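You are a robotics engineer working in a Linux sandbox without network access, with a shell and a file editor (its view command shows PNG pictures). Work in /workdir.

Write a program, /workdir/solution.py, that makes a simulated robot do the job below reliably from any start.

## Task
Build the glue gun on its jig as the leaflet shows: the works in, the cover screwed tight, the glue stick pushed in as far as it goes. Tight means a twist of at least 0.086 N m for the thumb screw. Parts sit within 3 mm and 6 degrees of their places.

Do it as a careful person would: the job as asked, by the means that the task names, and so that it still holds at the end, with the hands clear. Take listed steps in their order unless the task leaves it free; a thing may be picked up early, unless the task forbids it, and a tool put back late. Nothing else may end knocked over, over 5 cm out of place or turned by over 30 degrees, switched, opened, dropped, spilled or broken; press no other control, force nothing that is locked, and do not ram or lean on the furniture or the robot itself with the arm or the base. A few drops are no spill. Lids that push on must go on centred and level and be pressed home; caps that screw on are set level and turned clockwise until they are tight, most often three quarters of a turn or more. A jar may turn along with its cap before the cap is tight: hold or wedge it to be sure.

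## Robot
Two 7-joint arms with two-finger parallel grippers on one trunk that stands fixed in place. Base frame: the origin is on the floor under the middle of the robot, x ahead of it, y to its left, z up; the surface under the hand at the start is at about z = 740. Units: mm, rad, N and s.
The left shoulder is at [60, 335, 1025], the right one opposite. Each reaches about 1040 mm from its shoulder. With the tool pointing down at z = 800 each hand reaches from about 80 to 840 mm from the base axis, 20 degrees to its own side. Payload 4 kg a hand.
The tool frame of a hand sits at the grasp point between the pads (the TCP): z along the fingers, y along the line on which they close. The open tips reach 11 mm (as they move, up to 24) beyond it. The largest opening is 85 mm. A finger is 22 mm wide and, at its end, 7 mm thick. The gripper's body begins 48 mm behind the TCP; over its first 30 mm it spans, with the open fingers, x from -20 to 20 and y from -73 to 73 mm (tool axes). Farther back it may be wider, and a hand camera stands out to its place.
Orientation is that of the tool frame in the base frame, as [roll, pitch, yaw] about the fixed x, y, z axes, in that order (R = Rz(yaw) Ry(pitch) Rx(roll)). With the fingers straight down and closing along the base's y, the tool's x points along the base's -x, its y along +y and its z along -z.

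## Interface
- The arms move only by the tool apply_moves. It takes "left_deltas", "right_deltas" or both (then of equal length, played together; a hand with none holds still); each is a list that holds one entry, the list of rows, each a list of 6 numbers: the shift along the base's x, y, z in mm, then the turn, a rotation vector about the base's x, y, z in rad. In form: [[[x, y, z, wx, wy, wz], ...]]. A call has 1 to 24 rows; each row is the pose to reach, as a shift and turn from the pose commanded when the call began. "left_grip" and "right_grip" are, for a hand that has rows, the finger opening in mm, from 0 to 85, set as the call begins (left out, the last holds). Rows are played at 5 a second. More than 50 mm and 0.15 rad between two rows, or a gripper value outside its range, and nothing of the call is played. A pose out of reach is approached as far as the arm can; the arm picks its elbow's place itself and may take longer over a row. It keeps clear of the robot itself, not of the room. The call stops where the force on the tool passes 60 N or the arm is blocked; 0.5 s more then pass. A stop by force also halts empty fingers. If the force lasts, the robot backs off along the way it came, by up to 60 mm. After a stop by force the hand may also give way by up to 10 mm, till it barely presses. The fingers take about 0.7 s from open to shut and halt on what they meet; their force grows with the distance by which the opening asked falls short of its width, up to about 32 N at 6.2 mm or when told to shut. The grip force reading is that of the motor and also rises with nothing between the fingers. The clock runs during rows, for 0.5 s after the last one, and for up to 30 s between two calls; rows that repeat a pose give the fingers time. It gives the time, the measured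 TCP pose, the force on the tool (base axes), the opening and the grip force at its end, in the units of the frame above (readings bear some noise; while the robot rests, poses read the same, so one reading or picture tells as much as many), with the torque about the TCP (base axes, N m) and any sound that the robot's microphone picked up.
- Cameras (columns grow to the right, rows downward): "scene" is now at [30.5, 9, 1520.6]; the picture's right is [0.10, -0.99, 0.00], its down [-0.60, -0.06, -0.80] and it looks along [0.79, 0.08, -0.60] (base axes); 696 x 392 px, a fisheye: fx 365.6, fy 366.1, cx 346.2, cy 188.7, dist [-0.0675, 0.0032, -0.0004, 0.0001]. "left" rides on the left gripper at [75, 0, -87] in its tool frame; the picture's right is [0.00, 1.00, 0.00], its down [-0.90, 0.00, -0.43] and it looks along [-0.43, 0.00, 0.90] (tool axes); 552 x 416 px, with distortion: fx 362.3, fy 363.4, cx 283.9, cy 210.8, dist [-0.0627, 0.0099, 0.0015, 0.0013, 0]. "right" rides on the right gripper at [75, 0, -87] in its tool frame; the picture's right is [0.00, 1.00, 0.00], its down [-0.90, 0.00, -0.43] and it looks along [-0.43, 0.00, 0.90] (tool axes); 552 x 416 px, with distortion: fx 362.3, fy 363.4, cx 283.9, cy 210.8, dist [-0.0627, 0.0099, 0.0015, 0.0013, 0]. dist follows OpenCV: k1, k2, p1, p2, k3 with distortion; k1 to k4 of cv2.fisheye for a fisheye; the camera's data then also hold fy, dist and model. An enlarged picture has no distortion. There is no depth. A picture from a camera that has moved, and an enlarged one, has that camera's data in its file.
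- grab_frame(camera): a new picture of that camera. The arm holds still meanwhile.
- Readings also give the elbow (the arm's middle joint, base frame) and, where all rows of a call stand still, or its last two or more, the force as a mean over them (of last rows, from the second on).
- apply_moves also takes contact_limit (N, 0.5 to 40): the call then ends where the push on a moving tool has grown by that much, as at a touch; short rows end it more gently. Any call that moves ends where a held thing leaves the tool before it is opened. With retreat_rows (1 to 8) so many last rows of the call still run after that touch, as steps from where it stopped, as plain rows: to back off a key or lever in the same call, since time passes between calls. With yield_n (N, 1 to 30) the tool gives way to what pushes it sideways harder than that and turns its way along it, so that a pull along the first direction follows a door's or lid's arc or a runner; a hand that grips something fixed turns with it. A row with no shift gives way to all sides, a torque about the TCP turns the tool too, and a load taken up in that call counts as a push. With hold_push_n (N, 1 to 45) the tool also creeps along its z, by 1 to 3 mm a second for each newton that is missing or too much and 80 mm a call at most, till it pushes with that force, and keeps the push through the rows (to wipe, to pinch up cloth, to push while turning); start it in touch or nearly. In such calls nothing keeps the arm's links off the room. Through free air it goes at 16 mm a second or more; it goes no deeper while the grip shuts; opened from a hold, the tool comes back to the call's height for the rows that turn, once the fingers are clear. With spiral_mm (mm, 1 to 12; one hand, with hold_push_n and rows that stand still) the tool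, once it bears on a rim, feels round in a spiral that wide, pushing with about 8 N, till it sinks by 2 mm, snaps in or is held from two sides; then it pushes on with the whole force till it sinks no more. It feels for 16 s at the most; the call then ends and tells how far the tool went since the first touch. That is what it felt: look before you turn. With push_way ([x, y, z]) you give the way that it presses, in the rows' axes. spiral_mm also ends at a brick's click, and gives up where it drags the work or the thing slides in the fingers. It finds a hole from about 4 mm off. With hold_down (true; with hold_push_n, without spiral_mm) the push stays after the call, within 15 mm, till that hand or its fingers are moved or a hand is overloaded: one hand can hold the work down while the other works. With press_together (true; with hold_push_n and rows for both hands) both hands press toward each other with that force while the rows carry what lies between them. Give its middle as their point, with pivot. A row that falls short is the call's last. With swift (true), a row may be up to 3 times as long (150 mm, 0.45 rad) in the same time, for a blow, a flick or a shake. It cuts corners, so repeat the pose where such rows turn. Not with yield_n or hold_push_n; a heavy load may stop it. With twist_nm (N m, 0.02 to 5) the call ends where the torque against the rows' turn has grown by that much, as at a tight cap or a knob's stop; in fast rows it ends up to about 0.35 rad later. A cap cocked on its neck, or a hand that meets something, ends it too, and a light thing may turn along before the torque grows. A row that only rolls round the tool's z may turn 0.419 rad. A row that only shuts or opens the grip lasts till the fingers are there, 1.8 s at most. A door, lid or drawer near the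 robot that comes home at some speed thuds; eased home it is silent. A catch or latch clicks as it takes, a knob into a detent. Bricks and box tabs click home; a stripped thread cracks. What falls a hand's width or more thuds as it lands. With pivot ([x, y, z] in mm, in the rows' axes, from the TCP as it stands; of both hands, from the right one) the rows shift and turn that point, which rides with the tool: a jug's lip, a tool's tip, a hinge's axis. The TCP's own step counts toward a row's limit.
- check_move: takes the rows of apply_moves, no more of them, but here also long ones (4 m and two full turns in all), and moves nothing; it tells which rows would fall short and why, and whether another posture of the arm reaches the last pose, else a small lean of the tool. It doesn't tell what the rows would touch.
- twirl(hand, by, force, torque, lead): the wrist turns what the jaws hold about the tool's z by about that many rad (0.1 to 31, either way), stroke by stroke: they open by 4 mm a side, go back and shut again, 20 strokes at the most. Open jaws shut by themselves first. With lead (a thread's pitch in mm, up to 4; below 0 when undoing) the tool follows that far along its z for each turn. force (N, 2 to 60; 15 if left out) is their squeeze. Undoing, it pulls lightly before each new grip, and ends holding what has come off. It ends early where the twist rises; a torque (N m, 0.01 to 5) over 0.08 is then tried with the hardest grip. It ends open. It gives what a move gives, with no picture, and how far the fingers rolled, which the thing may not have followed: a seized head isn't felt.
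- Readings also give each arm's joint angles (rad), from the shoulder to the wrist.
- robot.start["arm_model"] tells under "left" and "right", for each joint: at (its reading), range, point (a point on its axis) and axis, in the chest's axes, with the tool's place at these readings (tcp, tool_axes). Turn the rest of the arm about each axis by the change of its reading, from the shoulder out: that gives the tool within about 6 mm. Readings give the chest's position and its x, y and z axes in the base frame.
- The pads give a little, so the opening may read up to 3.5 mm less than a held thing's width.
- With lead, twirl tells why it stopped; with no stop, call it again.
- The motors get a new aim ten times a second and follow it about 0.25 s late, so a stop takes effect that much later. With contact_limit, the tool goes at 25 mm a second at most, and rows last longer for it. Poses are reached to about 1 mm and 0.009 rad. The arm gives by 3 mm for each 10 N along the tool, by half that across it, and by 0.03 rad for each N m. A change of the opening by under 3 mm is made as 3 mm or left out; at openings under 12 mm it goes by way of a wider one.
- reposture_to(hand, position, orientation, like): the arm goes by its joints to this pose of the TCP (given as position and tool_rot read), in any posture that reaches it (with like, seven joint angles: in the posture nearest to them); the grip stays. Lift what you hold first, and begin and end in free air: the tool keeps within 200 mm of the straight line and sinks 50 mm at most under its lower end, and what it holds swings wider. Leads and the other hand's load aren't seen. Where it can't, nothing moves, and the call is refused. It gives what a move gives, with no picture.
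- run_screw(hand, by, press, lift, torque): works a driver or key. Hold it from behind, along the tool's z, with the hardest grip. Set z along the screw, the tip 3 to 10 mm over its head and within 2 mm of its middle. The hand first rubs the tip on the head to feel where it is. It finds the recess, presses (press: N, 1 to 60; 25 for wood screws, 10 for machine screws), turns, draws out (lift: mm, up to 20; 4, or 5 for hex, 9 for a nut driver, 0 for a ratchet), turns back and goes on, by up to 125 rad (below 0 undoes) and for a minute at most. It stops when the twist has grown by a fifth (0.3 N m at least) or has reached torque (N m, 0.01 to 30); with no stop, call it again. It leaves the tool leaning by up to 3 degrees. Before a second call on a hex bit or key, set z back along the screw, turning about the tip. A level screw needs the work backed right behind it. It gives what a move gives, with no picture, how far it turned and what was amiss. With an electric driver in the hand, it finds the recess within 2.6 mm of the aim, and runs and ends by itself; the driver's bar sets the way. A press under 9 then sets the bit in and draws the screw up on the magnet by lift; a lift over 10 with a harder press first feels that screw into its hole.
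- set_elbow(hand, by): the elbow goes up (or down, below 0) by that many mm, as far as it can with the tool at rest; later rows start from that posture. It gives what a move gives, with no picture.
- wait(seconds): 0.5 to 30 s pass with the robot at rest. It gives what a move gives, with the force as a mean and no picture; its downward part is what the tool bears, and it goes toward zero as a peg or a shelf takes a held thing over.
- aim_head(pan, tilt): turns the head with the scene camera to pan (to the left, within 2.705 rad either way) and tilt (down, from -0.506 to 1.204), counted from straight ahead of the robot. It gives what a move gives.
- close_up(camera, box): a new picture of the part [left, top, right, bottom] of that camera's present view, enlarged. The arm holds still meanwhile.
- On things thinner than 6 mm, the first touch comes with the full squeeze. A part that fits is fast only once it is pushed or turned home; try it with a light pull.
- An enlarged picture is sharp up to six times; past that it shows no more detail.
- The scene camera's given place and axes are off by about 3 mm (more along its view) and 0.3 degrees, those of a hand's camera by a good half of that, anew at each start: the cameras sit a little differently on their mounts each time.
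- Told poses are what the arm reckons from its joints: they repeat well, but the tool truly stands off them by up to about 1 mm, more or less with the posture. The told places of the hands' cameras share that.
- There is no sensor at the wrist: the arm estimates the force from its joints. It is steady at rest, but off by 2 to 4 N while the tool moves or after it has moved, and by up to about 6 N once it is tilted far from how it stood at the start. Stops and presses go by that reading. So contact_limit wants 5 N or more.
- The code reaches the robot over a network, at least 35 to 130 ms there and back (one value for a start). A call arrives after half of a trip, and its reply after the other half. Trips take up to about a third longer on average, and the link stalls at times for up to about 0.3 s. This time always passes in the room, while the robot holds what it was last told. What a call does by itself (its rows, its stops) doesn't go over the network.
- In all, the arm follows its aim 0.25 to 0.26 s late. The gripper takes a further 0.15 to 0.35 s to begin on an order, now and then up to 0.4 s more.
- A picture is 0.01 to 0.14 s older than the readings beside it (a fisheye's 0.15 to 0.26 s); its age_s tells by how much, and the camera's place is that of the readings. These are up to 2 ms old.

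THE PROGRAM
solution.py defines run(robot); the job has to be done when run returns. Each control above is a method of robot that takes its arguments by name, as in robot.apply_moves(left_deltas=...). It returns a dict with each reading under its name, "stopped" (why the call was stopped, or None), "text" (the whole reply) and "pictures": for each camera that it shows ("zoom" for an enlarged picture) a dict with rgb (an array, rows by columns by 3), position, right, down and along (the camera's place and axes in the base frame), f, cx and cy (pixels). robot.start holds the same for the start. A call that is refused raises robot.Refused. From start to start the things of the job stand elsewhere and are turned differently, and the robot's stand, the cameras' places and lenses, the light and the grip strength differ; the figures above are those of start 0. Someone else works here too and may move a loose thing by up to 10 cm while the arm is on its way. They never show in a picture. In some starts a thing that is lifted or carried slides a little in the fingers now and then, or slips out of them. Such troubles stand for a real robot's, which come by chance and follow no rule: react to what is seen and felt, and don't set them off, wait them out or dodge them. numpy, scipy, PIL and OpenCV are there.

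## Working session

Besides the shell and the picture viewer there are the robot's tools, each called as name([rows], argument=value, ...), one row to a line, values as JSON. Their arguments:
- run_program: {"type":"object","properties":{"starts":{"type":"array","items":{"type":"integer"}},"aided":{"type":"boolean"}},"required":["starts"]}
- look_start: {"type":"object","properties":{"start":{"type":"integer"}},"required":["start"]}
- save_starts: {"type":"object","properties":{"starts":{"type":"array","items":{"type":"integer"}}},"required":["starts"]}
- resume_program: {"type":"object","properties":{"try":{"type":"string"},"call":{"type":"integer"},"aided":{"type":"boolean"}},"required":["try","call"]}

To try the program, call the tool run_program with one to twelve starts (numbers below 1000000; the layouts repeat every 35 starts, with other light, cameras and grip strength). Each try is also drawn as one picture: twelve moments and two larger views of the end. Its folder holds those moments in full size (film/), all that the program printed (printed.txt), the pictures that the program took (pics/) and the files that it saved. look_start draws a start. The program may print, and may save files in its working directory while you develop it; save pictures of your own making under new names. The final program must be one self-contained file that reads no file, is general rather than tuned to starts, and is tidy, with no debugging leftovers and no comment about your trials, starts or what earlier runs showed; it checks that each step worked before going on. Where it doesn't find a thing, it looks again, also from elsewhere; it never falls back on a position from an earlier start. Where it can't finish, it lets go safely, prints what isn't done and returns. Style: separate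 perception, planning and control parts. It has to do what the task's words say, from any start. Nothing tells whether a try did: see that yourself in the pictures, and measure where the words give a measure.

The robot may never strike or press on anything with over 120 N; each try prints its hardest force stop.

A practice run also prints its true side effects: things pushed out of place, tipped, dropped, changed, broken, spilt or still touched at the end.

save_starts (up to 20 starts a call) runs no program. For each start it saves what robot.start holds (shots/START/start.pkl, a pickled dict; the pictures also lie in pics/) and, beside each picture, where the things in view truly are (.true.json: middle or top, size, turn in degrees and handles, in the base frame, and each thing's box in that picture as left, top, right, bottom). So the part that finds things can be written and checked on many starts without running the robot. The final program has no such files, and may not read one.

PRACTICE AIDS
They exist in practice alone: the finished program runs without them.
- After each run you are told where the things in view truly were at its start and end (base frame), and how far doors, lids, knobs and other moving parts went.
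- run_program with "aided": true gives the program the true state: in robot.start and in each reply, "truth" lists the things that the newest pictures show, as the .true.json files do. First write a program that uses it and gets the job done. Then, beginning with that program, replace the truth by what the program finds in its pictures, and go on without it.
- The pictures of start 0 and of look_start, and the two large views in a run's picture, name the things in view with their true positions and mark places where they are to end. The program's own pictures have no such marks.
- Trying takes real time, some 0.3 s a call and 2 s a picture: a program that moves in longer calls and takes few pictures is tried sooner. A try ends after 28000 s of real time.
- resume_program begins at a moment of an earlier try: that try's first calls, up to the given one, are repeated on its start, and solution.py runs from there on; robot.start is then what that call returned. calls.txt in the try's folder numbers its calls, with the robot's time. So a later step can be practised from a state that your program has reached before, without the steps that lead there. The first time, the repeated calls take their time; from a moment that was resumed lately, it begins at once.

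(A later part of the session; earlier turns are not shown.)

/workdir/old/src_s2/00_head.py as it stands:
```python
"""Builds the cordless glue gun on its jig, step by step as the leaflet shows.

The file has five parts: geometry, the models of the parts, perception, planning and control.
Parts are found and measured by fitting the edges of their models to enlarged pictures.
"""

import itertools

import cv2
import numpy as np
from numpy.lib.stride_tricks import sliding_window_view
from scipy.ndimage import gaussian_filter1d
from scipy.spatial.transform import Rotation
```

```bash
cd /workdir; cat src/70_job.py
```

```text
# ======================================================================================
# The job: looking
# ======================================================================================


class Stuck(Exception):
    """A step that cannot be done."""


class Bench:
    """The robot at its table: brings arms out and home, and looks for things."""

    def __init__(self, robot):
        self.robot, self.world = robot, World()
        self.arms = {side: Arm(robot, side) for side in SIGNS}
        self.arm, self.head = self.arms["left"], None

    def ground(self, *left_out):
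        return Ground(self.world.bodies(*left_out), self.world["leaflet"].pose)

    def park(self, *arms):
        for arm in arms:
            if gap(arm.pose, arm.home)[0] > 10:
                arm.travel(arm.home, self.ground())

    def use(self, side):
        """The arm of a side, with the other one out of its way."""
        self.arm = self.arms[side]
        self.park(*(arm for arm in self.arms.values() if arm is not self.arm))
        return self.arm

    def prepare(self):
        """Calibrate the cameras and find everything."""
        self.park(*self.arms.values())
        for arm in self.arms.values():
            for aside in (0, 120, 240):
                if aside:
                    arm.travel(moved(arm.home, -aside * SIGNS[arm.side] * Y), self.ground())
                if arm.calibrate() > 0.55:
                    break
            self.park(arm)
        self.head, housing = Head(self.robot), self.world["housing"]
        self.find_large_things()
        rough = housing.pose
        housing.pose = refine(housing.kind, rough, self.views_of(housing.centre, 230, 115), 13, 1.5, 0.3)
        housing.pose = moved(levelled(housing.pose), Z * (JIG_TOP - housing.pose[2, 3]))
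        housing.placed = True
        self.head.correction = shift(*apply(housing.pose, housing.shape.centre) - apply(rough, housing.shape.centre))
        for thing in self.world.known(housing):
            thing.pose = self.head.correction @ thing.pose
        self.world["jig"].pose = housing.pose
        self.survey(False)

    def find_large_things(self):
        world = self.world
        things = [world[name] for name in ("housing", "cover", "right board", "left board", "leaflet")]
        for thing in things:
            thing.pose = thing.pose if thing.placed else None
        world.clutter = []
        for middle, radius in (((620, 0), 560), ((680, 150), 420), ((680, -150), 420)):
            wide = self.head.look(np.r_[middle, JIG_TOP], radius)
            find_fixtures(world, wide, self.head.look)
            world.clutter = world.clutter or find_clutter(world, wide)
            if all(thing.pose is not None for thing in things):
                return
        missing = [thing.name for thing in things if thing.pose is None]
        if missing != ["cover"]:
            raise Stuck("found no " + ", no ".join(missing))

    def survey(self, large_too=True):
        """Find all loose things anew with the head camera."""
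        world = self.world
        self.park(*self.arms.values())
        missing = [t for t in world.things.values() if not t.placed and t.name not in (*FIXTURES, "cover")]
        for part in missing:
            part.pose = None
        if large_too:
            self.find_large_things()
        middle = apply(world["jig"].pose, JIG_MIDDLE)
        for x in (-40, -290, 150):
            if missing:
                views = [self.head.look(middle + (x, y, 0), 160) for y in range(-450, 451, 150)]
                missing = find_parts(world, missing, views)

    def scan(self, part):
        """Search the table for a part with the hand cameras."""
        middle = apply(self.world["jig"].pose, JIG_MIDDLE)
        for y, x in itertools.product((0, 180, 360, -180, -360), (50, -130)):
            if not find_parts(self.world, [part], self.views_of(middle + (x, y, 0), 290, 150, 1)):
                return

    def views_of(self, point, distance, radius, count=2, favoured=None):
        """Pictures of a point that one hand takes from different sides."""
        ground = self.ground()
        costs = {side: plan_view(side, arm.aim, point, distance, [], ground)[1]
                 - 2 * (arm is self.arm) - 20 * (arm is favoured) for side, arm in self.arms.items()}
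        arm, views, eyes = self.use(min(costs, key=costs.get)), [], []
        for _ in range(count + 2):
            goal, cost = plan_view(arm.side, arm.aim, point, distance, eyes, ground)
            if len(views) < count and np.isfinite(cost):
                eyes.append(apply(goal, CAMERA))
                arm.travel(goal, ground, 85)
                view = arm.look(point, radius)
                view.pose = moved(view.pose, Z * np.median(arm.height_errors))
                views += [view] * bool(view.off_centre(point) < 0.3)
        if not views:
            raise Stuck("no hand can look at the place")
        return views

    def inspect(self, part):
        """Measure a part and what lies around it from near by; returns whether it is there."""
        world, spot, rise = self.world, part.centre, None
        if part.name == "stick" and world.uppermost.overlaps(part.shape, part.pose):
            spot = apply(world["housing"].pose, (85, 0, BORE))
        views = self.views_of(spot, *((230, 115) if part.shape.reach > 60 else (180, 55)))
        anchor = world["jig"] if part.name == "cover" else world.uppermost
        if anchor in world.near(spot, 40):
            rise = remeasure_anchor(world, anchor, spot, views)
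        T = measure_part(world, part, views)
        if T is None:
            return False
        part.pose, part.sure = T, True
        flat = lying_flat(world, part) if rise is None else None
        if flat is not None:
            part.pose, rise = flat, apply(flat, part.shape.centre)[2] - part.centre[2]
        if rise is not None:
            self.arm.height_errors.append(np.median(self.arm.height_errors) + rise)
        remeasure_around(world, part, views)
        return True

    def gauge_housing(self, arm):
        """Measure the housing as an arm sees it that cannot do so while it holds its load."""
        housing = self.world["housing"]
        views = self.views_of(housing.centre, 230, 115, favoured=arm)
        remeasure_anchor(self.world, housing, housing.centre, views)

    def locate(self, part):
        """Measure a part where it was last seen, or else search for it."""
        for attempt in range(6):
            if part.pose is None:
                self.survey()
            if part.pose is None:
                self.scan(part)
            if part.pose is None:
                part.misses = []
            elif self.inspect(part):
                part.misses = []
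                return
            else:
                part.misses += [part.centre] * bool(attempt)
                part.pose = None
        raise Stuck(f"the {part.name} is nowhere to be seen")


# ======================================================================================
# The job: handling
# ======================================================================================

HOVER = 30.0


class Handler:
    """Picks parts up, puts them in or down, and works on them."""

    def __init__(self, bench):
        self.bench, self.world = bench, bench.world
        self.part = self.in_hand = self.width = None

    @property
    def arm(self):
        return self.bench.arm

    def straddle(self, part, transfer):
        """Bring the open fingers round a part; returns its pose in the hand if that worked."""
        arm, shape = self.bench.use(transfer.side), part.shape
        T, others = transfer.start, self.world.blockers(part, part.centre)
        above = moved(backed(T @ transfer.grasp, 12), 23 * Z)
        if not arm.travel(above, self.bench.ground(), transfer.opening):
            return None
        view = arm.look(apply(T @ transfer.grasp, 15 * Z), min(25 + shape.reach, 90))
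        T = fit(shape, T, [view], (1, 1, 0.3, 0.01, 0.01, 1 / shape.reach), NEAR_REACHES, others)
        part.quality = evidence(shape, T, [view], others), gap(T, transfer.start)
        if evidence(shape, T, [view], others)[0] < 0.3:
            return None
        hand = T @ transfer.grasp
        arm.follow(line(arm.aim, backed(hand, 12), 5) + line(backed(hand, 12), hand, 3),
                   contact_limit=9)
        x, _, z = apply(inverse(hand), arm.pose[:3, 3])
        if np.hypot(x, z) < 2.5:
            return shift(-x, 0, -z) @ inverse(transfer.grasp)
        self.withdraw()
        return None

    def withdraw(self):
        arm = self.arm
        arm.follow(line(arm.aim, backed(arm.aim, 12), 4)
                   + line(backed(arm.aim, 12), moved(backed(arm.aim, 12), 25 * Z), 9))

    def pick(self, part, transfer):
        """Grip a part and lift it; returns whether it came along."""
        in_hand = self.straddle(part, transfer)
        if in_hand is not None:
            if abs(self.arm.jaws(0) - transfer.width) < 1.5:
                self.part, self.width = part, transfer.width
                self.note_grip(in_hand)
                self.arm.move(moved(self.arm.aim, 25 * Z), 8)
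                if self.holds():
                    return True
            self.release(transfer.opening)
        part.sure = False
        return False

    def note_grip(self, in_hand):
        self.in_hand, self.arm.load = in_hand, apply(in_hand, self.part.shape.corners)

    def holds(self):
        """Whether the part is still between the fingers; if so, its pose is brought up to date."""
        there = abs(self.arm.width - self.width) < 3
        if there:
            self.part.pose = self.arm.pose @ self.in_hand
        return there

    def release(self, opening):
        self.arm.jaws(opening)
        self.part, self.arm.load = None, np.zeros((0, 3))
        self.withdraw()

    def hand_for(self, T):
        """The hand pose that brings the held part to T."""
        return T @ inverse(self.in_hand)

    def carry(self, T):
        """Take the held part to T; returns whether it got there."""
        return self.arm.travel(self.hand_for(T), self.bench.ground(self.part)) and self.holds()

    def sight(self, anchor, goal, doubt):
        """Hover over a goal, and measure the held part and its anchor in the same picture.

        Returns the goal as corrected, or None if the part cannot be brought there.
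        """
        arm, part = self.arm, self.part
        if not self.carry(moved(goal, HOVER * Z)):
            return None
        point = apply(self.hand_for(goal), 15 * Z) + 0.6 * HOVER * Z
        view = arm.look(point, min(30 + part.shape.reach, 90))
        part.pose = measure_held(part, arm.pose, view, doubt)
        self.note_grip(inverse(arm.pose) @ part.pose)
        if anchor:
            tie = inverse(anchor.pose) @ goal
            remeasure_anchor(self.world, anchor, point, [view])
            goal = anchor.pose @ tie
        hand = self.hand_for(goal)[None]
        cramp = self.bench.ground(part).cramp(moved(hand, Z), self.width, self.width + 1)
        reached = np.isfinite(cramp + strain(arm.side, moved(hand, 20 * Z) @ shift(z=8))).all()
        return goal if reached else None

    def lower(self, T, beyond):
        """Lower the held part until it touches or is beyond T; returns how far above T it is."""
        arm, hand = self.arm, self.hand_for(T)
        arm.touch(pose(arm.aim[:3, :3], np.r_[arm.aim[:2, 3], hand[2, 3] - beyond]), 9)
        return arm.pose[2, 3] - hand[2, 3]

    def wiggle(self, size, degrees, pivot):
        """Feel around with the part barely pressed down, so that it can drop in."""
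        arm = self.arm
        base = moved(arm.aim, Z * (arm.pose[2, 3] - arm.aim[2, 3] - 0.5))
        offsets = [shift(*pivot) @ turn(Z, degrees * k) @ shift(*-pivot) for k in (0, 0.5, -0.5, 1, -1)]
        offsets += [shift(*point) for point in circle((0, 0, 0), Z, 2 * size, 8)] + [np.eye(4)]
        arm.follow([offset @ base for offset in offsets for _ in range(2)])

    def put(self, transfer):
        """Put the held part where the transfer ends; returns whether it found its way in."""
        arm, part, anchor, goal = self.arm, self.part, transfer.anchor, transfer.end
        snug, enough = {"screw": (3.5, 7.3), "cover": (1.3, 1.3)}.get(part.kind.name, (2.2, 2.2))
        for attempt in range(3):
            goal = self.sight(anchor, goal, attempt > 0)
            if goal is None:
                break
            arm.move(moved(self.hand_for(goal), (HOVER - 4) * Z))
            height = self.lower(goal, 2 if anchor else 0.5)
            for size in (1.0, 1.6):
                if anchor and height > snug and self.holds():
                    pivot = apply(goal, (*BOSSES[0], 0) if part.name == "cover" else (0, 0, 0))
                    self.wiggle(size, size * min(2.5, 100 / part.shape.reach), pivot)
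                    height = self.lower(goal, 2)
            if not self.holds():
                break
            if height <= enough or not anchor or attempt == 2 and height < enough + 1.5:
                self.release(opening_for(self.width, True))
                return True
            arm.move(moved(arm.aim, 12 * Z), 6)
        self.lay_down()
        return False

    def feed(self, transfer):
        """Thread the held stick into the rear of the gun, feeling for the opening."""
        arm, cover = self.arm, self.world["cover"]
        way = -self.world["housing"].pose[:3, 0]
        turned = inverse(cover.pose) @ moved(transfer.end, 105 * way + 6 * Z)
        if self.sight(cover, cover.pose @ turned, True) is not None:
            way = -self.world["housing"].pose[:3, 0]
            start = moved(cover.pose @ turned, -105 * way - 6 * Z)
            offsets = [(0, 0, 0), *circle((0, 0, 0), way, 3.6, 6), *circle((0, 0, 0), way, 7, 8)]
            for offset in offsets if self.carry(start) else ():
                hand = self.hand_for(moved(start, offset))
                arm.move(hand, 6)
                arm.touch(moved(hand, 105 * way), 9, 4)
                if not self.holds():
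                    break
                if (arm.pose - hand)[:3, 3] @ way > 45:
                    return self.release(opening_for(self.width, True))
                arm.move(hand, 6)
        self.lay_down()

    def lay_down(self):
        """Set whatever the hand holds down on a free spot, as it is turned."""
        part = self.part
        if self.holds():
            T = part.kind.resting(moved(part.pose, free_spot(self.world, part) - part.centre), TABLE)
            if self.carry(moved(T, HOVER * Z)):
                self.lower(T, 8)
        if not self.holds():
            T = self.arm.pose @ self.in_hand
            below = Relief(self.world.bodies(part), 0.0).under(apply(T, part.shape.points))
            part.pose = part.kind.resting(T, np.percentile(below, 80))
        part.sure = False
        self.release(self.width + 15)

    def push(self, side, hand, way, reach, force):
        """Push with the shut fingers along a way from a hand pose, at most as far as reach."""
        arm = self.bench.use(side)
        if arm.travel(moved(hand, -8 * way), self.bench.ground(), 0):
            arm.touch(moved(hand, reach * way), 9)
            for _ in range(12):
                before = arm.pose[:3, 3]
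                give = 0.15 * force * (1 + abs(way @ hand[:3, 2]))
                goal = moved(hand, (min((before - hand[:3, 3]) @ way, reach) + give) * way)
                if arm.move(goal, 2) or (arm.pose[:3, 3] - before) @ way < 0.7:
                    break
            reached = (arm.pose[:3, 3] - hand[:3, 3]) @ way
            arm.move(moved(hand, (reached - 6) * way), 3)
            self.withdraw()

    def swing(self, part, transfer):
        """Push a part that turns on a pin to where the transfer ends, between the open fingers."""
        if self.straddle(part, transfer) is not None:
            self.arm.move(transfer.end @ transfer.grasp, 1.5)
            self.withdraw()

    def stroke(self, point, first, degrees):
        """Turn a screw clockwise, let go and swing back; returns whether the fingers held it."""
        arm, upright = self.arm, first[2, 2] < -0.9999
        angles = np.linspace(0, degrees, int(np.ceil(degrees / (22 if upright else 8))) + 1)
        poses = [shift(*point) @ turn(Z, -angle) @ shift(*-point) @ first for angle in angles]
        held = abs(arm.jaws(0) - 16) < 2 and not arm.follow(poses[1:]) and abs(arm.width - 16) < 2
        arm.jaws(25)
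        return held and not arm.follow(poses[-2::-1] + [first])

    def turn_screw(self, screw, boss, count):
        """Give a screw count turns; returns whether it then stands still under a full grip."""
        world, ground = self.world, self.bench.ground(screw)
        cover = world["cover"]
        point = apply(cover.pose, (*boss, 0))
        strokes = plan_strokes(point, ground, self.arm.side)
        if strokes is None:
            raise Stuck(f"no hand can turn the {screw.name}")
        arm = self.bench.use(strokes.side)

        def look():
            view = arm.look(point + HEAD * Z, 42)
            remeasure_anchor(world, cover, point, [view])
            return knurl_phase(view, apply(cover.pose, (*boss, HEAD)))

        if not arm.travel(moved(strokes.first, 20 * Z), self.bench.ground(), 25):
            return False
        look()
        first = moved(strokes.first, apply(cover.pose, (*boss, 0)) - point)
        point, phases = apply(cover.pose, (*boss, 0)), []
        arm.move(moved(first, 18 * Z))
        arm.touch(first, 9)
        sweeps = [strokes.sweep] * int(np.ceil(360 * count / strokes.sweep))
        if gap(arm.pose, first)[0] < 2.5 and all(self.stroke(point, first, s) for s in sweeps):
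            screw.pose = world["housing"].pose @ screw_at(boss, 0)
            phases = [look() for _ in range(2) if self.stroke(point, first, 50)]
        self.withdraw()
        return len(phases) == 2 and alike(*phases) > 0.5


# ======================================================================================
# The job: its steps
# ======================================================================================


class Job:
    def __init__(self, robot):
        self.bench = Bench(robot)
        self.world, self.hands = self.bench.world, Handler(self.bench)

    @property
    def gun(self):
        return self.world["housing"].pose

    def error(self, part, place):
        """The shift and the turn (degrees) by which a part is off a place, in the gun's frame."""
        T = part.kind.nearest(inverse(self.gun) @ part.pose, place)
        return np.split(difference(T, place) * np.repeat([1, 180 / np.pi], 3), 2)

    def within(self, part, place, aside, above, degrees):
        offset, turned = self.error(part, place)
        return np.hypot(*offset[:2]) < aside and offset[2] < above and np.linalg.norm(turned) < degrees

    def bring(self, part, places, done, put=None):
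        """Move a part to places in the gun's frame until done() holds; returns the tries made."""
        bench, shunned = self.bench, {side: [] for side in SIGNS}
        part.placed = False
        for tries in range(14):
            bench.locate(part)
            if done():
                part.placed = True
                return tries
            goal = Place([self.gun @ place for place in places], self.world.uppermost)
            transfer = plan_transfer(part.kind, part.pose, goal, stages_for(self.world, part),
                                     bench.ground(part), bench.arm.side, shunned)
            if transfer is None:
                part.sure = False
            elif not self.hands.pick(part, transfer):
                shunned[transfer.side].append(transfer.start @ transfer.grasp)
            elif transfer.final and put:
                put(transfer)
            else:
                self.hands.put(transfer)
        raise Stuck(f"the {part.name} does not get to its place")

    def fit_work(self, name):
        """Put one of the works into the housing; returns whether it had to be moved."""
        part, seat = self.world[name], seat_of(name)
        above, degrees = {"cell": (7, 10), "trigger": (1.8, 25)}.get(name, (1.6, 5))
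        tries = self.bring(part, [shift(z=4.5 * (name == "cell")) @ seat],
                           lambda: self.within(part, seat, 2.2, above, degrees))
        if name == "cell":
            self.press_cell()
        if name == "trigger":
            self.align_trigger(3.5)
        return tries > 0

    def press_cell(self):
        cell, seat = self.world["cell"], seat_of("cell")
        for force in (25, 40, 50, 50, None):
            if self.within(cell, seat, 2.2, 1.2, 2):
                return
            if force:
                T = cell.kind.nearest(cell.pose, self.gun @ seat)
                point = apply(T, (0, np.clip(600 * T[2, 1], -22, 22), 0)) + 9 * Z
                side, hand = plan_press(point, self.bench.ground(cell), self.bench.arm.side)
                self.hands.push(side, hand, -Z, 8, force)
                cell.pose = self.gun @ seat
                self.bench.locate(cell)
        raise Stuck("the cell does not go home")

    def align_trigger(self, tolerance):
        """Swing the trigger on its pin until it points as the leaflet shows."""
        bench, trigger, seat = self.bench, self.world["trigger"], seat_of("trigger")
        shunned = {side: [] for side in SIGNS}
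        for _ in range(6):
            angle = self.error(trigger, seat)[1][2]
            if abs(angle) < tolerance:
                return
            goal = nudged(trigger.pose, np.r_[0, 0, 0, 0, 0, -np.radians(angle + 2.2 * np.sign(angle))])
            transfer = plan_transfer(LEVER, trigger.pose, Place([goal], None), [],
                                     bench.ground(trigger), bench.arm.side, shunned, True)
            if transfer:
                self.hands.swing(trigger, transfer)
                shunned[transfer.side].append(transfer.start @ transfer.grasp)
                trigger.pose = self.gun @ seat
            bench.locate(trigger)
        if abs(self.error(trigger, seat)[1][2]) > 5:
            raise Stuck("the trigger stays askew")

    def check_works(self):
        for _ in range(4):
            if not any([self.fit_work(name) for name in WORKS]):
                return
        raise Stuck("the works do not stay in their places")

    def fit_cover(self):
        bench, cover, seat = self.bench, self.world["cover"], shift(z=COVER_TOP)

        def make_ready():
            bench.locate(cover)
            if np.linalg.norm(cover.centre - self.world["housing"].centre) > 160:
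                arm = bench.arm
                self.check_works()
                bench.gauge_housing(arm)

        def put(transfer):
            if not self.hands.put(transfer):
                make_ready()

        def seated():
            heights = apply(cover.pose, np.c_[BOSSES, np.zeros(3)])[:, 2] - JIG_TOP - COVER_TOP
            cover.heights = heights
            return self.within(cover, seat, 4, 3, 3) and heights.max() < 1.5

        make_ready()
        self.bring(cover, [seat], seated, put)
        cover.pose = moved(levelled(cover.pose), Z * (JIG_TOP + COVER_TOP - cover.pose[2, 3]))
        cover.placed = False
        self.world.move(self.world["housing"], cover.pose @ inverse(seat))
        cover.placed = True

    def fit_screw(self, screw, boss):
        start, still = screw_at(boss, THREAD), False
        for _ in range(8):
            self.bring(screw, [start], lambda: self.within(screw, start, 2.2, 2.2, 10))
            rise = self.error(screw, screw_at(boss, 0))[0][2]
            if still and rise < 1.3:
                return
            still = self.hands.turn_screw(screw, boss, np.clip(rise / PITCH + 0.6, 0.8, 7))
        raise Stuck(f"the {screw.name} does not get tight")

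    def fit_stick(self):
        stick = self.world["stick"]

        def tip():
            return self.error(stick, stick_at(0))[0][0]

        def entered():
            offset, turned = self.error(stick, stick_at(0))
            return offset[0] < 45 and np.hypot(*offset[1:]) < 6 and np.linalg.norm(turned) < 7

        self.bring(stick, [stick_at(x) for x in (86, 30, -30)], entered, self.hands.feed)
        for force in (25, 35, 45, 50):
            before = tip()
            start, end = (apply(self.gun, (x + 150, 0, BORE)) for x in (before, STICK_HOME - 6))
            side, hand = plan_shove(start, end, self.bench.ground(stick), self.bench.arm.side)
            self.hands.push(side, hand, -self.gun[:3, 0], before + 72, force)
            stick.pose = self.gun @ stick_at(STICK_HOME)
            self.bench.locate(stick)
            if before - tip() < 1 and tip() < STICK_HOME + 2.5:
                return
        raise Stuck("the stick does not go home")

    def finish(self):
        self.bench.locate(self.world["trigger"])
        self.align_trigger(2.5)

    def steps(self):
        yield "the survey of the table", self.bench.prepare
        for name in WORKS:
            yield "the " + name, partial(self.fit_work, name)
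        yield "the cover", self.fit_cover
        for screw, boss in zip(self.world.screws, BOSSES):
            yield "the " + screw.name, partial(self.fit_screw, screw, boss)
        yield "the glue stick", self.fit_stick
        yield "the last check of the trigger", self.finish

    def trouble_with(self, action):
        """Carry out an action; returns what kept it from its end, if anything did."""
        try:
            action()
        except Exception as reason:
            return reason
        return None

    def let_go(self):
        if self.hands.part:
            self.hands.lay_down()
        self.bench.park(*self.bench.arms.values())

    def run(self):
        steps, failures = list(self.steps()), 0
        while steps and failures < 2:
            trouble = self.trouble_with(steps[0][1])
            if trouble:
                failures += 1
                self.trouble_with(self.let_go)
            else:
                steps, failures = steps[1:], 0
        if steps:
            print(f"Stopped: {trouble}. Not done:", ", ".join(name for name, _ in steps))
        self.trouble_with(self.let_go)


def run(robot):
    Job(robot).run()
```

```bash
cd /workdir; cat src/00_head.py src/10_geometry.py src/20_models.py
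```

```text
"""Builds the cordless glue gun on its jig, step by step as the leaflet shows.

The file has these parts: geometry, the models of the things, perception, planning, control
and the job. Things are found and measured by fitting the edges of their models to pictures.
"""

import itertools
from collections import namedtuple
from functools import cached_property, lru_cache, partial

import cv2
import numpy as np
from numpy.lib.stride_tricks import sliding_window_view
from scipy.ndimage import gaussian_filter, gaussian_filter1d, maximum_filter
from scipy.spatial import ConvexHull
from scipy.spatial.transform import Rotation

# ======================================================================================
# Geometry: poses are 4x4 matrices, lengths are in mm
# ======================================================================================

X, Y, Z = np.eye(3)


def unit(v):
    v = np.asarray(v, float)
    return v / (np.linalg.norm(v, axis=-1, keepdims=True) + 1e-12)


def rot(vector):
    return cv2.Rodrigues(np.asarray(vector, float))[0]


def rot_vector(R):
    return Rotation.from_matrix(R).as_rotvec()


def pose(R=None, p=(0, 0, 0)):
    T = np.eye(4)
    if R is not None:
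        T[:3, :3] = R
    T[:3, 3] = p
    return T


def shift(x=0.0, y=0.0, z=0.0):
    return pose(None, (x, y, z))


def turn(axis, degrees):
    return pose(rot(np.asarray(axis, float) * np.radians(degrees)))


def inverse(T):
    return pose(T[:3, :3].T, -T[:3, :3].T @ T[:3, 3])


def apply(T, points):
    return np.asarray(points, float) @ T[:3, :3].T + T[:3, 3]


def apply_all(poses, points):
    return points @ poses[:, :3, :3].transpose(0, 2, 1) + poses[:, None, :3, 3]


def moved(T, vector):
    """T shifted along the axes of its parent frame."""
    return shift(*vector) @ T


def nudged(T, step):
    """T shifted by step[:3] and turned by step[3:] about its own origin, in parent axes."""
    return pose(rot(step[3:]) @ T[:3, :3], T[:3, 3] + step[:3])


def difference(A, B):
    """The step that nudges B to A."""
    return np.r_[A[:3, 3] - B[:3, 3], rot_vector(A[:3, :3] @ B[:3, :3].T)]


def gap(A, B):
    """Distance (mm) and angle (degrees) between two poses."""
    d = difference(A, B)
    return np.linalg.norm(d[:3]), np.degrees(np.linalg.norm(d[3:]))


def tipped(start, end):
    """The smallest turn that takes one direction to another."""
    axis = np.cross(start, end)
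    angle = np.arctan2(np.linalg.norm(axis), np.dot(start, end))
    return pose(rot(angle * (unit(axis) if np.linalg.norm(axis) > 1e-9 else across(start))))


def across(axis):
    return unit(np.cross(axis, X if abs(axis[0]) < 0.9 else Y))


def levelled(T):
    return nudged(T, np.r_[0, 0, 0, rot_vector(tipped(T[:3, 2], Z)[:3, :3])])


def wrapped(degrees, middle=0.0):
    return middle + (degrees - middle + 180) % 360 - 180


class Solid:
    """A convex body spanned by two rings of corners and grown by a rounding radius."""

    def __init__(self, low, high, radius, colour):
        n = len(low)
        i, j = np.arange(n), (np.arange(n) + 1) % n
        self.corners = np.vstack([low, high])
        self.radius, self.colour = radius, colour
        self.centre = self.corners.mean(0)
        self.reach = np.linalg.norm(self.corners - self.centre, axis=1).max() + radius
        cap = np.cross(low - low.mean(0), low[j] - low.mean(0)).sum(0)
        normals = unit(np.vstack([np.cross(low[j] - low, high - low), cap, cap]))
        anchors = np.vstack([low, low[0], high[0]])
        self.normals = normals * np.sign(((anchors - self.centre) * normals).sum(1))[:, None]
        self.offsets = (anchors * self.normals).sum(1) + radius
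        self.edges = np.vstack([np.c_[i, j], np.c_[i + n, j + n], np.c_[j, j + n]])
        self.faces = np.vstack([np.c_[i, i * 0 + n], np.c_[i, i * 0 + n + 1], np.c_[i, j]])

    def distance(self, points):
        """Signed distance, underestimated off edges and corners."""
        return (points @ self.normals.T - self.offsets).max(-1)

    def hides(self, points, eye, margin):
        """Whether the body, grown by margin, lies between each point and the eye."""
        above = points @ self.normals.T - self.offsets - margin
        rate = (eye - points) @ self.normals.T
        at = -above / np.where(np.abs(rate) < 1e-9, 1e-9, rate)
        enter = np.where(rate <= -1e-9, at, 0).max(1)
        return enter < np.where(rate > -1e-9, at, 1).min(1)


def prism(outline, z0, z1, colour, radius=0.0, frame=np.eye(4)):
    """A convex outline (counter-clockwise) drawn out from z0 to z1."""
    outline = np.asarray(outline, float)
    along = unit(np.roll(outline, -1, 0) - outline)
    inward = np.c_[-along[:, 1], along[:, 0]]
    before = np.roll(inward, 1, 0)
    core = outline + radius * (inward + before) / (1 + (inward * before).sum(1))[:, None]
    rings = [apply(frame, np.c_[core, np.full(len(core), z)]) for z in (z0 + radius, z1 - radius)]
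    return Solid(*rings, radius, colour)


def box(xs, ys, zs, colour, radius=0.0, frame=np.eye(4)):
    outline = [(xs[0], ys[0]), (xs[1], ys[0]), (xs[1], ys[1]), (xs[0], ys[1])]
    return prism(outline, *zs, colour, radius, frame)


def circle(centre, axis, diameter, sides=24):
    axis = unit(axis)
    u = across(axis)
    angle = np.arange(sides)[:, None] * 2 * np.pi / sides
    ring = np.cos(angle) * u + np.sin(angle) * np.cross(axis, u)
    return np.asarray(centre, float) + ring * diameter / (1 + np.cos(np.pi / sides))


def rod(start, end, diameter, colour, radius=0.0, end_diameter=None, sides=24):
    """A cylinder or a cone."""
    start, end = np.asarray(start, float), np.asarray(end, float)
    axis = unit(end - start)
    low = circle(start + axis * radius, axis, diameter - 2 * radius, sides)
    high = circle(end - axis * radius, axis, (end_diameter or diameter) - 2 * radius, sides)
    return Solid(low, high, radius, colour)


class Mark:
    """A closed line on a face: the rim of a hole or the border of a label."""

    def __init__(self, outline, normal):
        self.outline, self.normal = np.asarray(outline, float), unit(normal)


def hole(centre, normal, diameter):
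    return Mark(circle(centre, normal, diameter), normal)


class Shape:
    """Solids and marks, with the points on their edges that a picture can show."""

    def __init__(self, solids, marks=(), spacing=1.5):
        self.solids, self.marks = list(solids), list(marks)
        rows = []
        for k, s in enumerate(self.solids):
            count = len(s.edges)
            rows.append(np.c_[s.corners[s.edges[:, 0]], s.corners[s.edges[:, 1]],
                              s.normals[s.faces[:, 0]], s.normals[s.faces[:, 1]],
                              np.full(count, s.radius), np.full(count, k)])
        for m in self.marks:
            count = len(m.outline)
            rows.append(np.c_[m.outline, np.roll(m.outline, -1, 0), np.tile(m.normal, (count, 2)),
                              np.zeros(count), np.full(count, -1)])
        rows = np.vstack(rows)
        self.start, self.span = rows[:, :3], rows[:, 3:6] - rows[:, :3]
        self.left, self.right = rows[:, 6:9], rows[:, 9:12]
        self.radius, self.owner = rows[:, 12], rows[:, 13].astype(int)
        self.sharp = ((self.left * self.right).sum(1) < 0.85) | (self.owner < 0)
        counts = np.maximum(1, np.round(np.linalg.norm(self.span, axis=1) / spacing)).astype(int)
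        self.lengths = np.linalg.norm(self.span, axis=1) / counts
        self.edge = np.repeat(np.arange(len(rows)), counts)
        self.fraction = np.concatenate([(np.arange(c) + 0.5) / c for c in counts])
        self.corners = np.vstack([s.corners for s in self.solids])
        self.radii = np.concatenate([np.full(len(s.corners), s.radius) for s in self.solids])
        self._drop_seams()
        self.centre = (self.points.min(0) + self.points.max(0)) / 2
        self.reach = np.linalg.norm(self.points - self.centre, axis=1).max()

    def _drop_seams(self):
        """Leave out the edges that lie in or on another solid of the same colour."""
        edge = self.edge
        points = (self.start[edge] + self.span[edge] * self.fraction[:, None]
                  + unit(self.left[edge] + self.right[edge]) * self.radius[edge, None])
        colours = np.array([s.colour for s in self.solids] + [""])[self.owner[edge]]
        buried = np.zeros(len(edge), bool)
        for k, s in enumerate(self.solids):
            buried |= (self.owner[edge] != k) & (colours == s.colour) & (s.distance(points) < 0.05)
        self.edge, self.fraction = edge[~buried], self.fraction[~buried]
        self.points = points[~buried]

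    @cached_property
    def areas(self):
        """The mean area that each of the colours takes up in a picture."""
        return {colour: ConvexHull(np.vstack([s.corners for s in self.solids if s.colour == colour])).area / 4
                for colour in {s.colour for s in self.solids}}

    def bottom(self, T):
        return (apply(T, self.corners)[:, 2] - self.radii).min()

    def base(self, T):
        """The lowest height of the main body, which comes first among the solids."""
        return apply(T, self.solids[0].corners)[:, 2].min() - self.solids[0].radius

    def hides(self, points, eye, margin=0.0, owner=None):
        hidden = np.zeros(len(points), bool)
        rays = unit(points - eye)
        for k, s in enumerate(self.solids):
            offset = s.centre - eye
            near = offset @ offset - (rays @ offset) ** 2 < (s.reach + max(margin, 0)) ** 2
            near &= ~hidden if owner is None else ~hidden & (owner != k)
            if near.any():
                hidden[near] = s.hides(points[near], eye, margin)
        return hidden

    def edge_points(self, eye, edge, fraction):
        """Points on the rounded edges as seen from the eye, their outward sides and kinds."""
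        core = self.start[edge] + self.span[edge] * fraction[:, None]
        left, right, ray = self.left[edge], self.right[edge], unit(eye - core)
        facing_left, facing_right = (left * ray).sum(1), (right * ray).sum(1)
        outline = (facing_left > 0) != (facing_right > 0)
        crease = (np.minimum(facing_left, facing_right) > 0.12) & self.sharp[edge]
        middle, side = unit(left + right), unit(np.cross(self.span[edge], ray))
        side *= np.where((side * middle).sum(1) < 0, -1, 1)[:, None]
        points = core + self.radius[edge, None] * np.where(outline[:, None], side, middle)
        return points, side, outline, crease

    def contour(self, eye, keep=None):
        """Indices, points, outward sides and outline flags of the edge points in sight."""
        points, side, outline, crease = self.edge_points(eye, self.edge, self.fraction)
        index = np.flatnonzero((outline | crease) & (True if keep is None else keep(points)))
        owner = self.owner[self.edge[index]]
        lifted = points[index] + 0.15 * unit(eye - points[index])
        index = index[~self.hides(lifted, eye, 0.02, owner)]
        return index, points[index], side[index], outline[index]


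# ======================================================================================
# Models. The gun's frame: x to the rear, y away from the handle, z up from the jig
# ======================================================================================

TABLE, JIG_TOP, BOARD_TOP, RACK_TOP = 740.0, 752.0, 748.0, 16.0
FLOOR, WALL_TOP, BOSS_TOP, COVER_TOP, BORE = 4.9, 14.8, 25.5, 29.6, 14.9
OUTLINE = np.array([(-84, -14), (-58, -22), (-36, -22), (-20, -42), (22, -42), (42, -150),
                    (48, -156), (80, -150), (83, -143), (64, -36), (72, -20), (72, 14), (64, 22),
                    (-58, 22), (-84, 14)], float)
PIECES = ([0, 1, 2, 13, 14], [13, 2, 9, 10, 11, 12], [2, 3, 4, 9], [4, 5, 6, 7, 8, 9])
BOSSES = ((-26, -21.5), (28, 13.5), (62.4, -141.6))
PIN = (-4, -31)
PEGS = ((-48.5, -27), (77, -13), (24, -85), (79, -91), (64.5, -158), (-38.5, 27), (41, 27))
JIG_MIDDLE, LEAFLET_LEAN = (-8, -62, 0), 29.0
HEAD, PITCH, THREAD = 9.0, 0.7, 4.7
STICK_HOME = -42.0
RACK_HOLES, CRADLE = ((-75, -95), (-30, -95), (15, -95)), (0, 111, 15.5)
# x, y, turn, length, width, height of the side ribs, height of the end ribs
POCKETS = {"heater": (-60, 0, 0, 37, 21.2, 11.3, 7.1),
           "sleeve": (-27.5, 0, 0, 19, 19, 10.3, 10.3),
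           "carriage": (4, 0, 0, 17, 23, 10.3, 10.3),
           "guide": (54, 0, 0, 23, 19, 10.3, 10.3),
           "pilot light": (23.5, -21, 0, 12, 12, 10.3, 10.3),
           "switch": (47, -24, 0, 19, 13, 10.3, 10.3),
           "cell": (50, -74, 10.5, 19, 66, 13.9, 13.9),
           "charging module": (58.8, -121.6, 10.5, 21, 11, 10.3, 10.3)}


def block(length, width, height, colour, radius):
    return box((-length / 2, length / 2), (-width / 2, width / 2), (-height / 2, height / 2),
               colour, radius)


def label(x, y, length, width, degrees=0.0):
    corners = np.array([(-1, -1, 0), (1, -1, 0), (1, 1, 0), (-1, 1, 0)]) * (length, width, 0) / 2
    return Mark(apply(shift(x, y) @ turn(Z, degrees), corners), Z)


def housing_shape():
    solids = [prism(OUTLINE[piece], 0, 4.3, "yellow") for piece in PIECES]
    walls = [(OUTLINE[i], OUTLINE[(i + 1) % 15]) for i in range(15) if i not in (3, 10, 14)]
    walls += [(OUTLINE[10], (72, -5)), ((72, 5), OUTLINE[11]),
              (OUTLINE[14], (-84, 8)), ((-84, -8), OUTLINE[0])]
    for start, end in walls:
        dx, dy = np.subtract(end, start)
        frame = shift(*start) @ turn(Z, np.degrees(np.arctan2(dy, dx)))
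        solids.append(box((0, np.hypot(dx, dy)), (0, 2.3), (3, WALL_TOP), "yellow", 0.45, frame))
    for x, y, degrees, length, width, sides, ends in POCKETS.values():
        frame, a, b = shift(x, y) @ turn(Z, degrees), length / 2, width / 2
        for xs, ys, top in (((-a, a), (b, b + 2), sides), ((-a, a), (-b - 2, -b), sides),
                            ((a, a + 2), (-b - 2, b + 2), ends),
                            ((-a - 2, -a), (-b - 2, b + 2), ends)):
            solids.append(box(xs, ys, (3, top), "yellow", 0.45, frame))
    solids += [rod((x, y, 1), (x, y, BOSS_TOP), 9.2, "yellow") for x, y in BOSSES]
    solids += [rod((*PIN, 1), (*PIN, 23.9), 5.1, "yellow"),
               rod((*PIN, 23.9), (*PIN, 24.7), 5.1, "yellow", end_diameter=3.6)]
    return Shape(solids, [hole((x, y, BOSS_TOP), Z, 4.2) for x, y in BOSSES], 2.0)


def jig_shape():
    return Shape([box((-123, 107), (-172, 48), (-12, 0), "slate", 2.2)]
                 + [rod((x, y, 0), (x, y, 8), 10, "steel", sides=12) for x, y in PEGS], (), 6.0)


def cover_shape():
    marks = [hole((x, y, 0), Z, 5.3) for x, y in BOSSES]
    marks += [hole((23.5, -21, 0), Z, 8.7), label(47, -24, 10.8, 10.8), label(-10, 4, 40, 13),
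              label(52.5, -87.1, 24, 66, 10.5)]
    marks += [label(-70 + 6 * i, 0, 2, 16, -15) for i in range(5)]
    return Shape([prism(OUTLINE[piece], WALL_TOP - COVER_TOP, 0, "yellow") for piece in PIECES],
                 marks, 2.0)


def left_board_shape():
    return Shape([box((-80, 80), (-110, 110), (-8, 0), "wood", 0.5),
                  rod((45, -30.5, -1), (45, -30.5, 6), 4.6, "wood", sides=8),
                  *(box((x - 2, x + 2), (-80, -30), (-1, 8), "wood") for x in (-11.5, 11.5))],
                 (), 3.0)


def right_board_shape():
    solids = [box((-100, 100), (-125, 125), (-8, 0), "wood", 0.5),
              box((-92, 32), (-108, -82), (-1, RACK_TOP), "wood", 0.3)]
    for x in (-45, 45):
        solids.append(box((x - 5, x + 5), (100, 122), (-1, 12), "wood", 0.3))
        solids += [box((x - 5, x + 5), (y - 2.2, y + 2.2), (0, 16), "wood", 0.3)
                   for y in (105.2, 116.8)]
    return Shape(solids, [hole((x, y, RACK_TOP), Z, 5.5) for x, y in RACK_HOLES], 2.0)


def leaflet_shape():
    return Shape([box((0, 3), (-210, 210), (1.5, 301), "white", 0, turn(Y, LEAFLET_LEAN))], (), 6.0)


def bored_block_shape(length, width, colour):
    return Shape([block(length, width, 20, colour, 1.5)],
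                 [hole(X * s * length / 2, X * s, 12) for s in (1, -1)], 1.0)


def heater_shape():
    return Shape([block(36, 20, 20, "steel", 3), rod(-17 * X, -32 * X, 14, "black"),
                  rod(-32 * X, -40 * X, 14, "black", end_diameter=8.8),
                  rod(-40 * X, -51 * X, 8.4, "brass", end_diameter=2.4)], (), 1.2)


def pilot_shape():
    return Shape([block(11, 11, 19, "grey", 1), rod(8 * Z, 16 * Z, 5, "green", sides=16),
                  rod(16 * Z, 17 * Z, 5, "green", end_diameter=3, sides=16)], (), 1.0)


def switch_shape():
    return Shape([block(18, 12, 14, "black", 1),
                  box((-3.5, 3.5), (-3.5, 3.5), (5, 21), "red", 0.7)], (), 1.0)


def trigger_shape():
    lever = ([(-3, 0), (4, -26.5), (17, -20), (4, -2)],
             [(4, -26.5), (-1.5, -44), (4, -50), (13.5, -46), (17, -20)])
    return Shape([rod(-9 * Z, 9 * Z, 13, "black")] + [prism(o, -7, 7, "black", 0.8) for o in lever],
                 [hole(9 * s * Z, s * Z, 5.8) for s in (1, -1)], 1.2)


def cell_shape():
    return Shape([rod(-32.5 * Y, 32.5 * Y, 18, "blue", 0.6)],
                 [hole(32.5 * s * Y, s * Y, 12) for s in (1, -1)], 1.5)


def screw_shape():
    return Shape([rod(-4.5 * Z, 4.5 * Z, 16, "brass", 1.2),
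                  rod(-18.5 * Z, -4 * Z, 3.8, "brass", 0.8, sides=16)], (), 1.0)


# Two opposite faces: frame's y runs from one to the other; patch is their half size in x and z.
Grip = namedtuple("Grip", "frame width patch")


def block_grips(length, width, height, radius):
    a, b, c = np.array([length, width, height]) / 2 - radius
    return [Grip(np.eye(4), width, (a, c)), Grip(turn(Z, 90), length, (b, c)),
            Grip(turn(X, 90), height, (a, b))]


def turns(axis, count):
    return [turn(axis, 360 * i / count) for i in range(count)]


def combined(first, second):
    return [A @ B for A in first for B in second]


class Kind:
    """A sort of thing.

    symmetries are the turns that leave it the same; rests are the directions in its frame
    that point up when it lies on a flat top; a round thing has an axis.
    """

    def __init__(self, name, shape, symmetries=(np.eye(4),), rests=(Z,), grips=(), axis=None):
        self.name, self.shape, self.grips, self.axis = name, shape, grips, axis
        self.symmetries = np.array(symmetries)
        self.rests = [tipped(unit(up), Z) for up in rests]

    def resting(self, T, height):
        """T raised or lowered until the part stands on a top at that height."""
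        return moved(T, (height - self.shape.bottom(T)) * Z)

    def nearest(self, T, goal):
        """The pose that looks like T and is turned least from the goal."""
        poses = T @ self.symmetries
        T = poses[np.argmax((poses[:, :3, :3] * goal[:3, :3]).sum((1, 2)))]
        if self.axis is None:
            return T
        return T @ pose(rot(self.axis * (rot_vector(T[:3, :3].T @ goal[:3, :3]) @ self.axis)))

    def rolled(self, T):
        """The pose that looks like T in which a round thing has a level direction across it."""
        if self.axis is None or abs(T[2, :3] @ self.axis) > 0.98:
            return T
        return T @ tipped(np.roll(self.axis, 1), unit(np.cross(T[2, :3], self.axis)))


def block_kind(name, shape, size, radius):
    return Kind(name, shape, combined(turns(X, 2), turns(Z, 2)), (Z, X, Y),
                block_grips(*size, radius))


def make_kinds():
    return {kind.name: kind for kind in (
        Kind("jig", jig_shape()), Kind("housing", housing_shape()), Kind("leaflet", leaflet_shape()),
        Kind("left board", left_board_shape()), Kind("right board", right_board_shape()),
        block_kind("sleeve", bored_block_shape(18, 18, "red"), (18, 18, 20), 1.5),
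        Kind("heater", heater_shape(), turns(X, 4), [Z], block_grips(36, 20, 20, 3)[:1]),
        block_kind("guide", bored_block_shape(22, 18, "black"), (22, 18, 20), 1.5),
        block_kind("carriage", bored_block_shape(16, 22, "white"), (16, 22, 20), 1.5),
        Kind("pilot light", pilot_shape(), turns(Z, 4), (Z, X), block_grips(11, 11, 19, 1)[:1]),
        Kind("switch", switch_shape(), turns(Z, 2), (Z, X, Y),
             block_grips(18, 12, 14, 1)[:2]
             + [Grip(shift(z=14) @ turn(Z, a), 7, (2.8, 6.3)) for a in (0, 90)]),
        Kind("trigger", trigger_shape(), [np.eye(4)],
             ((-0.015, 0.05, 1), (-0.015, 0.05, -1), (0.993, 0.113, 0), (-0.9, -0.44, 0)),
             [Grip(turn(Z, -72), 12.4, (1.5, 9)), Grip(turn(X, 90), 18, (5, 5)),
              Grip(turn(Z, 6.5) @ shift(-0.8, -21.8), 56.6, (1.5, 7))]),
        block_kind("charging module", Shape([block(20, 10, 18, "green", 1)], (), 1.0),
                   (20, 10, 18), 1),
        Kind("cell", cell_shape(), combined(turns(Y, 24), turns(Z, 2)), (Z, Y),
             [Grip(turn(Z, 90), 18, (20, 1.5)), Grip(np.eye(4), 65, (6, 6))], Y),
        Kind("cover", cover_shape(), [np.eye(4)], [Z],
             [Grip(shift(45.5, -55, -7.4) @ turn(Z, 100.3), 42.5, (9, 7))]),
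        Kind("screw", screw_shape(), turns(Z, 24), (Z, -Z, X),
             [Grip(np.eye(4), 16, (1.5, 3.4)), Grip(turn(X, 90), 9, (5.5, 5.5))], Z),
        Kind("stick", Shape([rod(-75 * X, 75 * X, 7, "white", 0.7)], (), 1.5),
             combined(turns(X, 24), turns(Z, 2)), [Z], [Grip(shift(64), 7, (10, 1))], X))}


KINDS = make_kinds()
LEVER = Kind("lever", KINDS["trigger"].shape, grips=[Grip(shift(6, -43) @ turn(Z, 77.5), 15, (3, 6))])
FIXTURES = ("jig", "housing", "leaflet", "left board", "right board")
GLOSSY = ("cover", "screw")
FLOORS = (BOARD_TOP + RACK_TOP, BOARD_TOP + 12, JIG_TOP + FLOOR, JIG_TOP, BOARD_TOP, TABLE)
WORKS = ("sleeve", "heater", "guide", "carriage", "pilot light", "switch", "trigger",
         "charging module", "cell")


def seat_of(name):
    """Where one of the works belongs, in the gun's frame."""
    x, y, degrees = POCKETS[name][:3] if name in POCKETS else (*PIN, 0)
    return KINDS[name].resting(shift(x, y) @ turn(Z, degrees), FLOOR)


def screw_at(boss, rise):
    """The pose, in the gun's frame, of a screw whose head is rise above the cover."""
    return shift(*boss, COVER_TOP + rise + HEAD / 2)


def stick_at(tip):
    """The pose, in the gun's frame, of the stick when its tip has come to that x."""
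    return shift(tip + 75, 0, BORE)


def tip_depth(width):
    """How far the finger tips reach beyond the TCP at an opening."""
    return np.sqrt(57.5 ** 2 - (width / 2 - 5.6) ** 2) - 32.55


def pad_shape(width):
    """The two finger pads in the tool's frame."""
    angle = np.linspace(0, np.pi / 2, 6)
    corner = np.c_[6 + 5 * np.cos(angle), 5 * np.sin(angle) - 5]
    outline = np.vstack([[(-11, -37.5), (11, -37.5)], corner, corner[::-1] * (-1, 1)])
    frame = shift(z=tip_depth(width)) @ turn(X, 90)
    return Shape([prism(outline, y, y + 6.58, "black", 0, frame)
                  for y in (width / 2, -width / 2 - 6.58)], (), 1.0)


def finger_boxes(width, opening):
    """Boxes (x, y and z ranges) that the fingers sweep between two openings, tips first."""
    tip = tip_depth(width)
    return [((-side, side), sorted((s * width / 2, s * (opening / 2 + out))),
             (tip - back, tip - front))
            for side, out, front, back in ((11, 6.6, 0, 37.5), (7.5, 11.3, 5.5, 40),
                                           (7.5, 12.8, 8.5, 40), (14, 22, 33, 62), (20, 32, 43, 75))
            for s in (1, -1)]


@lru_cache(maxsize=None)
def finger_shape(width):
    return Shape([box(*sides, "black") for sides in finger_boxes(width, width)], (), 1000)


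BODY_BOXES = [((-20, 20), (-73, 73), (-85, -48)), ((-45, 45), (-45, 45), (-150, -62)),
              ((45, 105), (-22, 22), (-125, -72)), ((-55, 55), (-55, 55), (-360, -150))]
```

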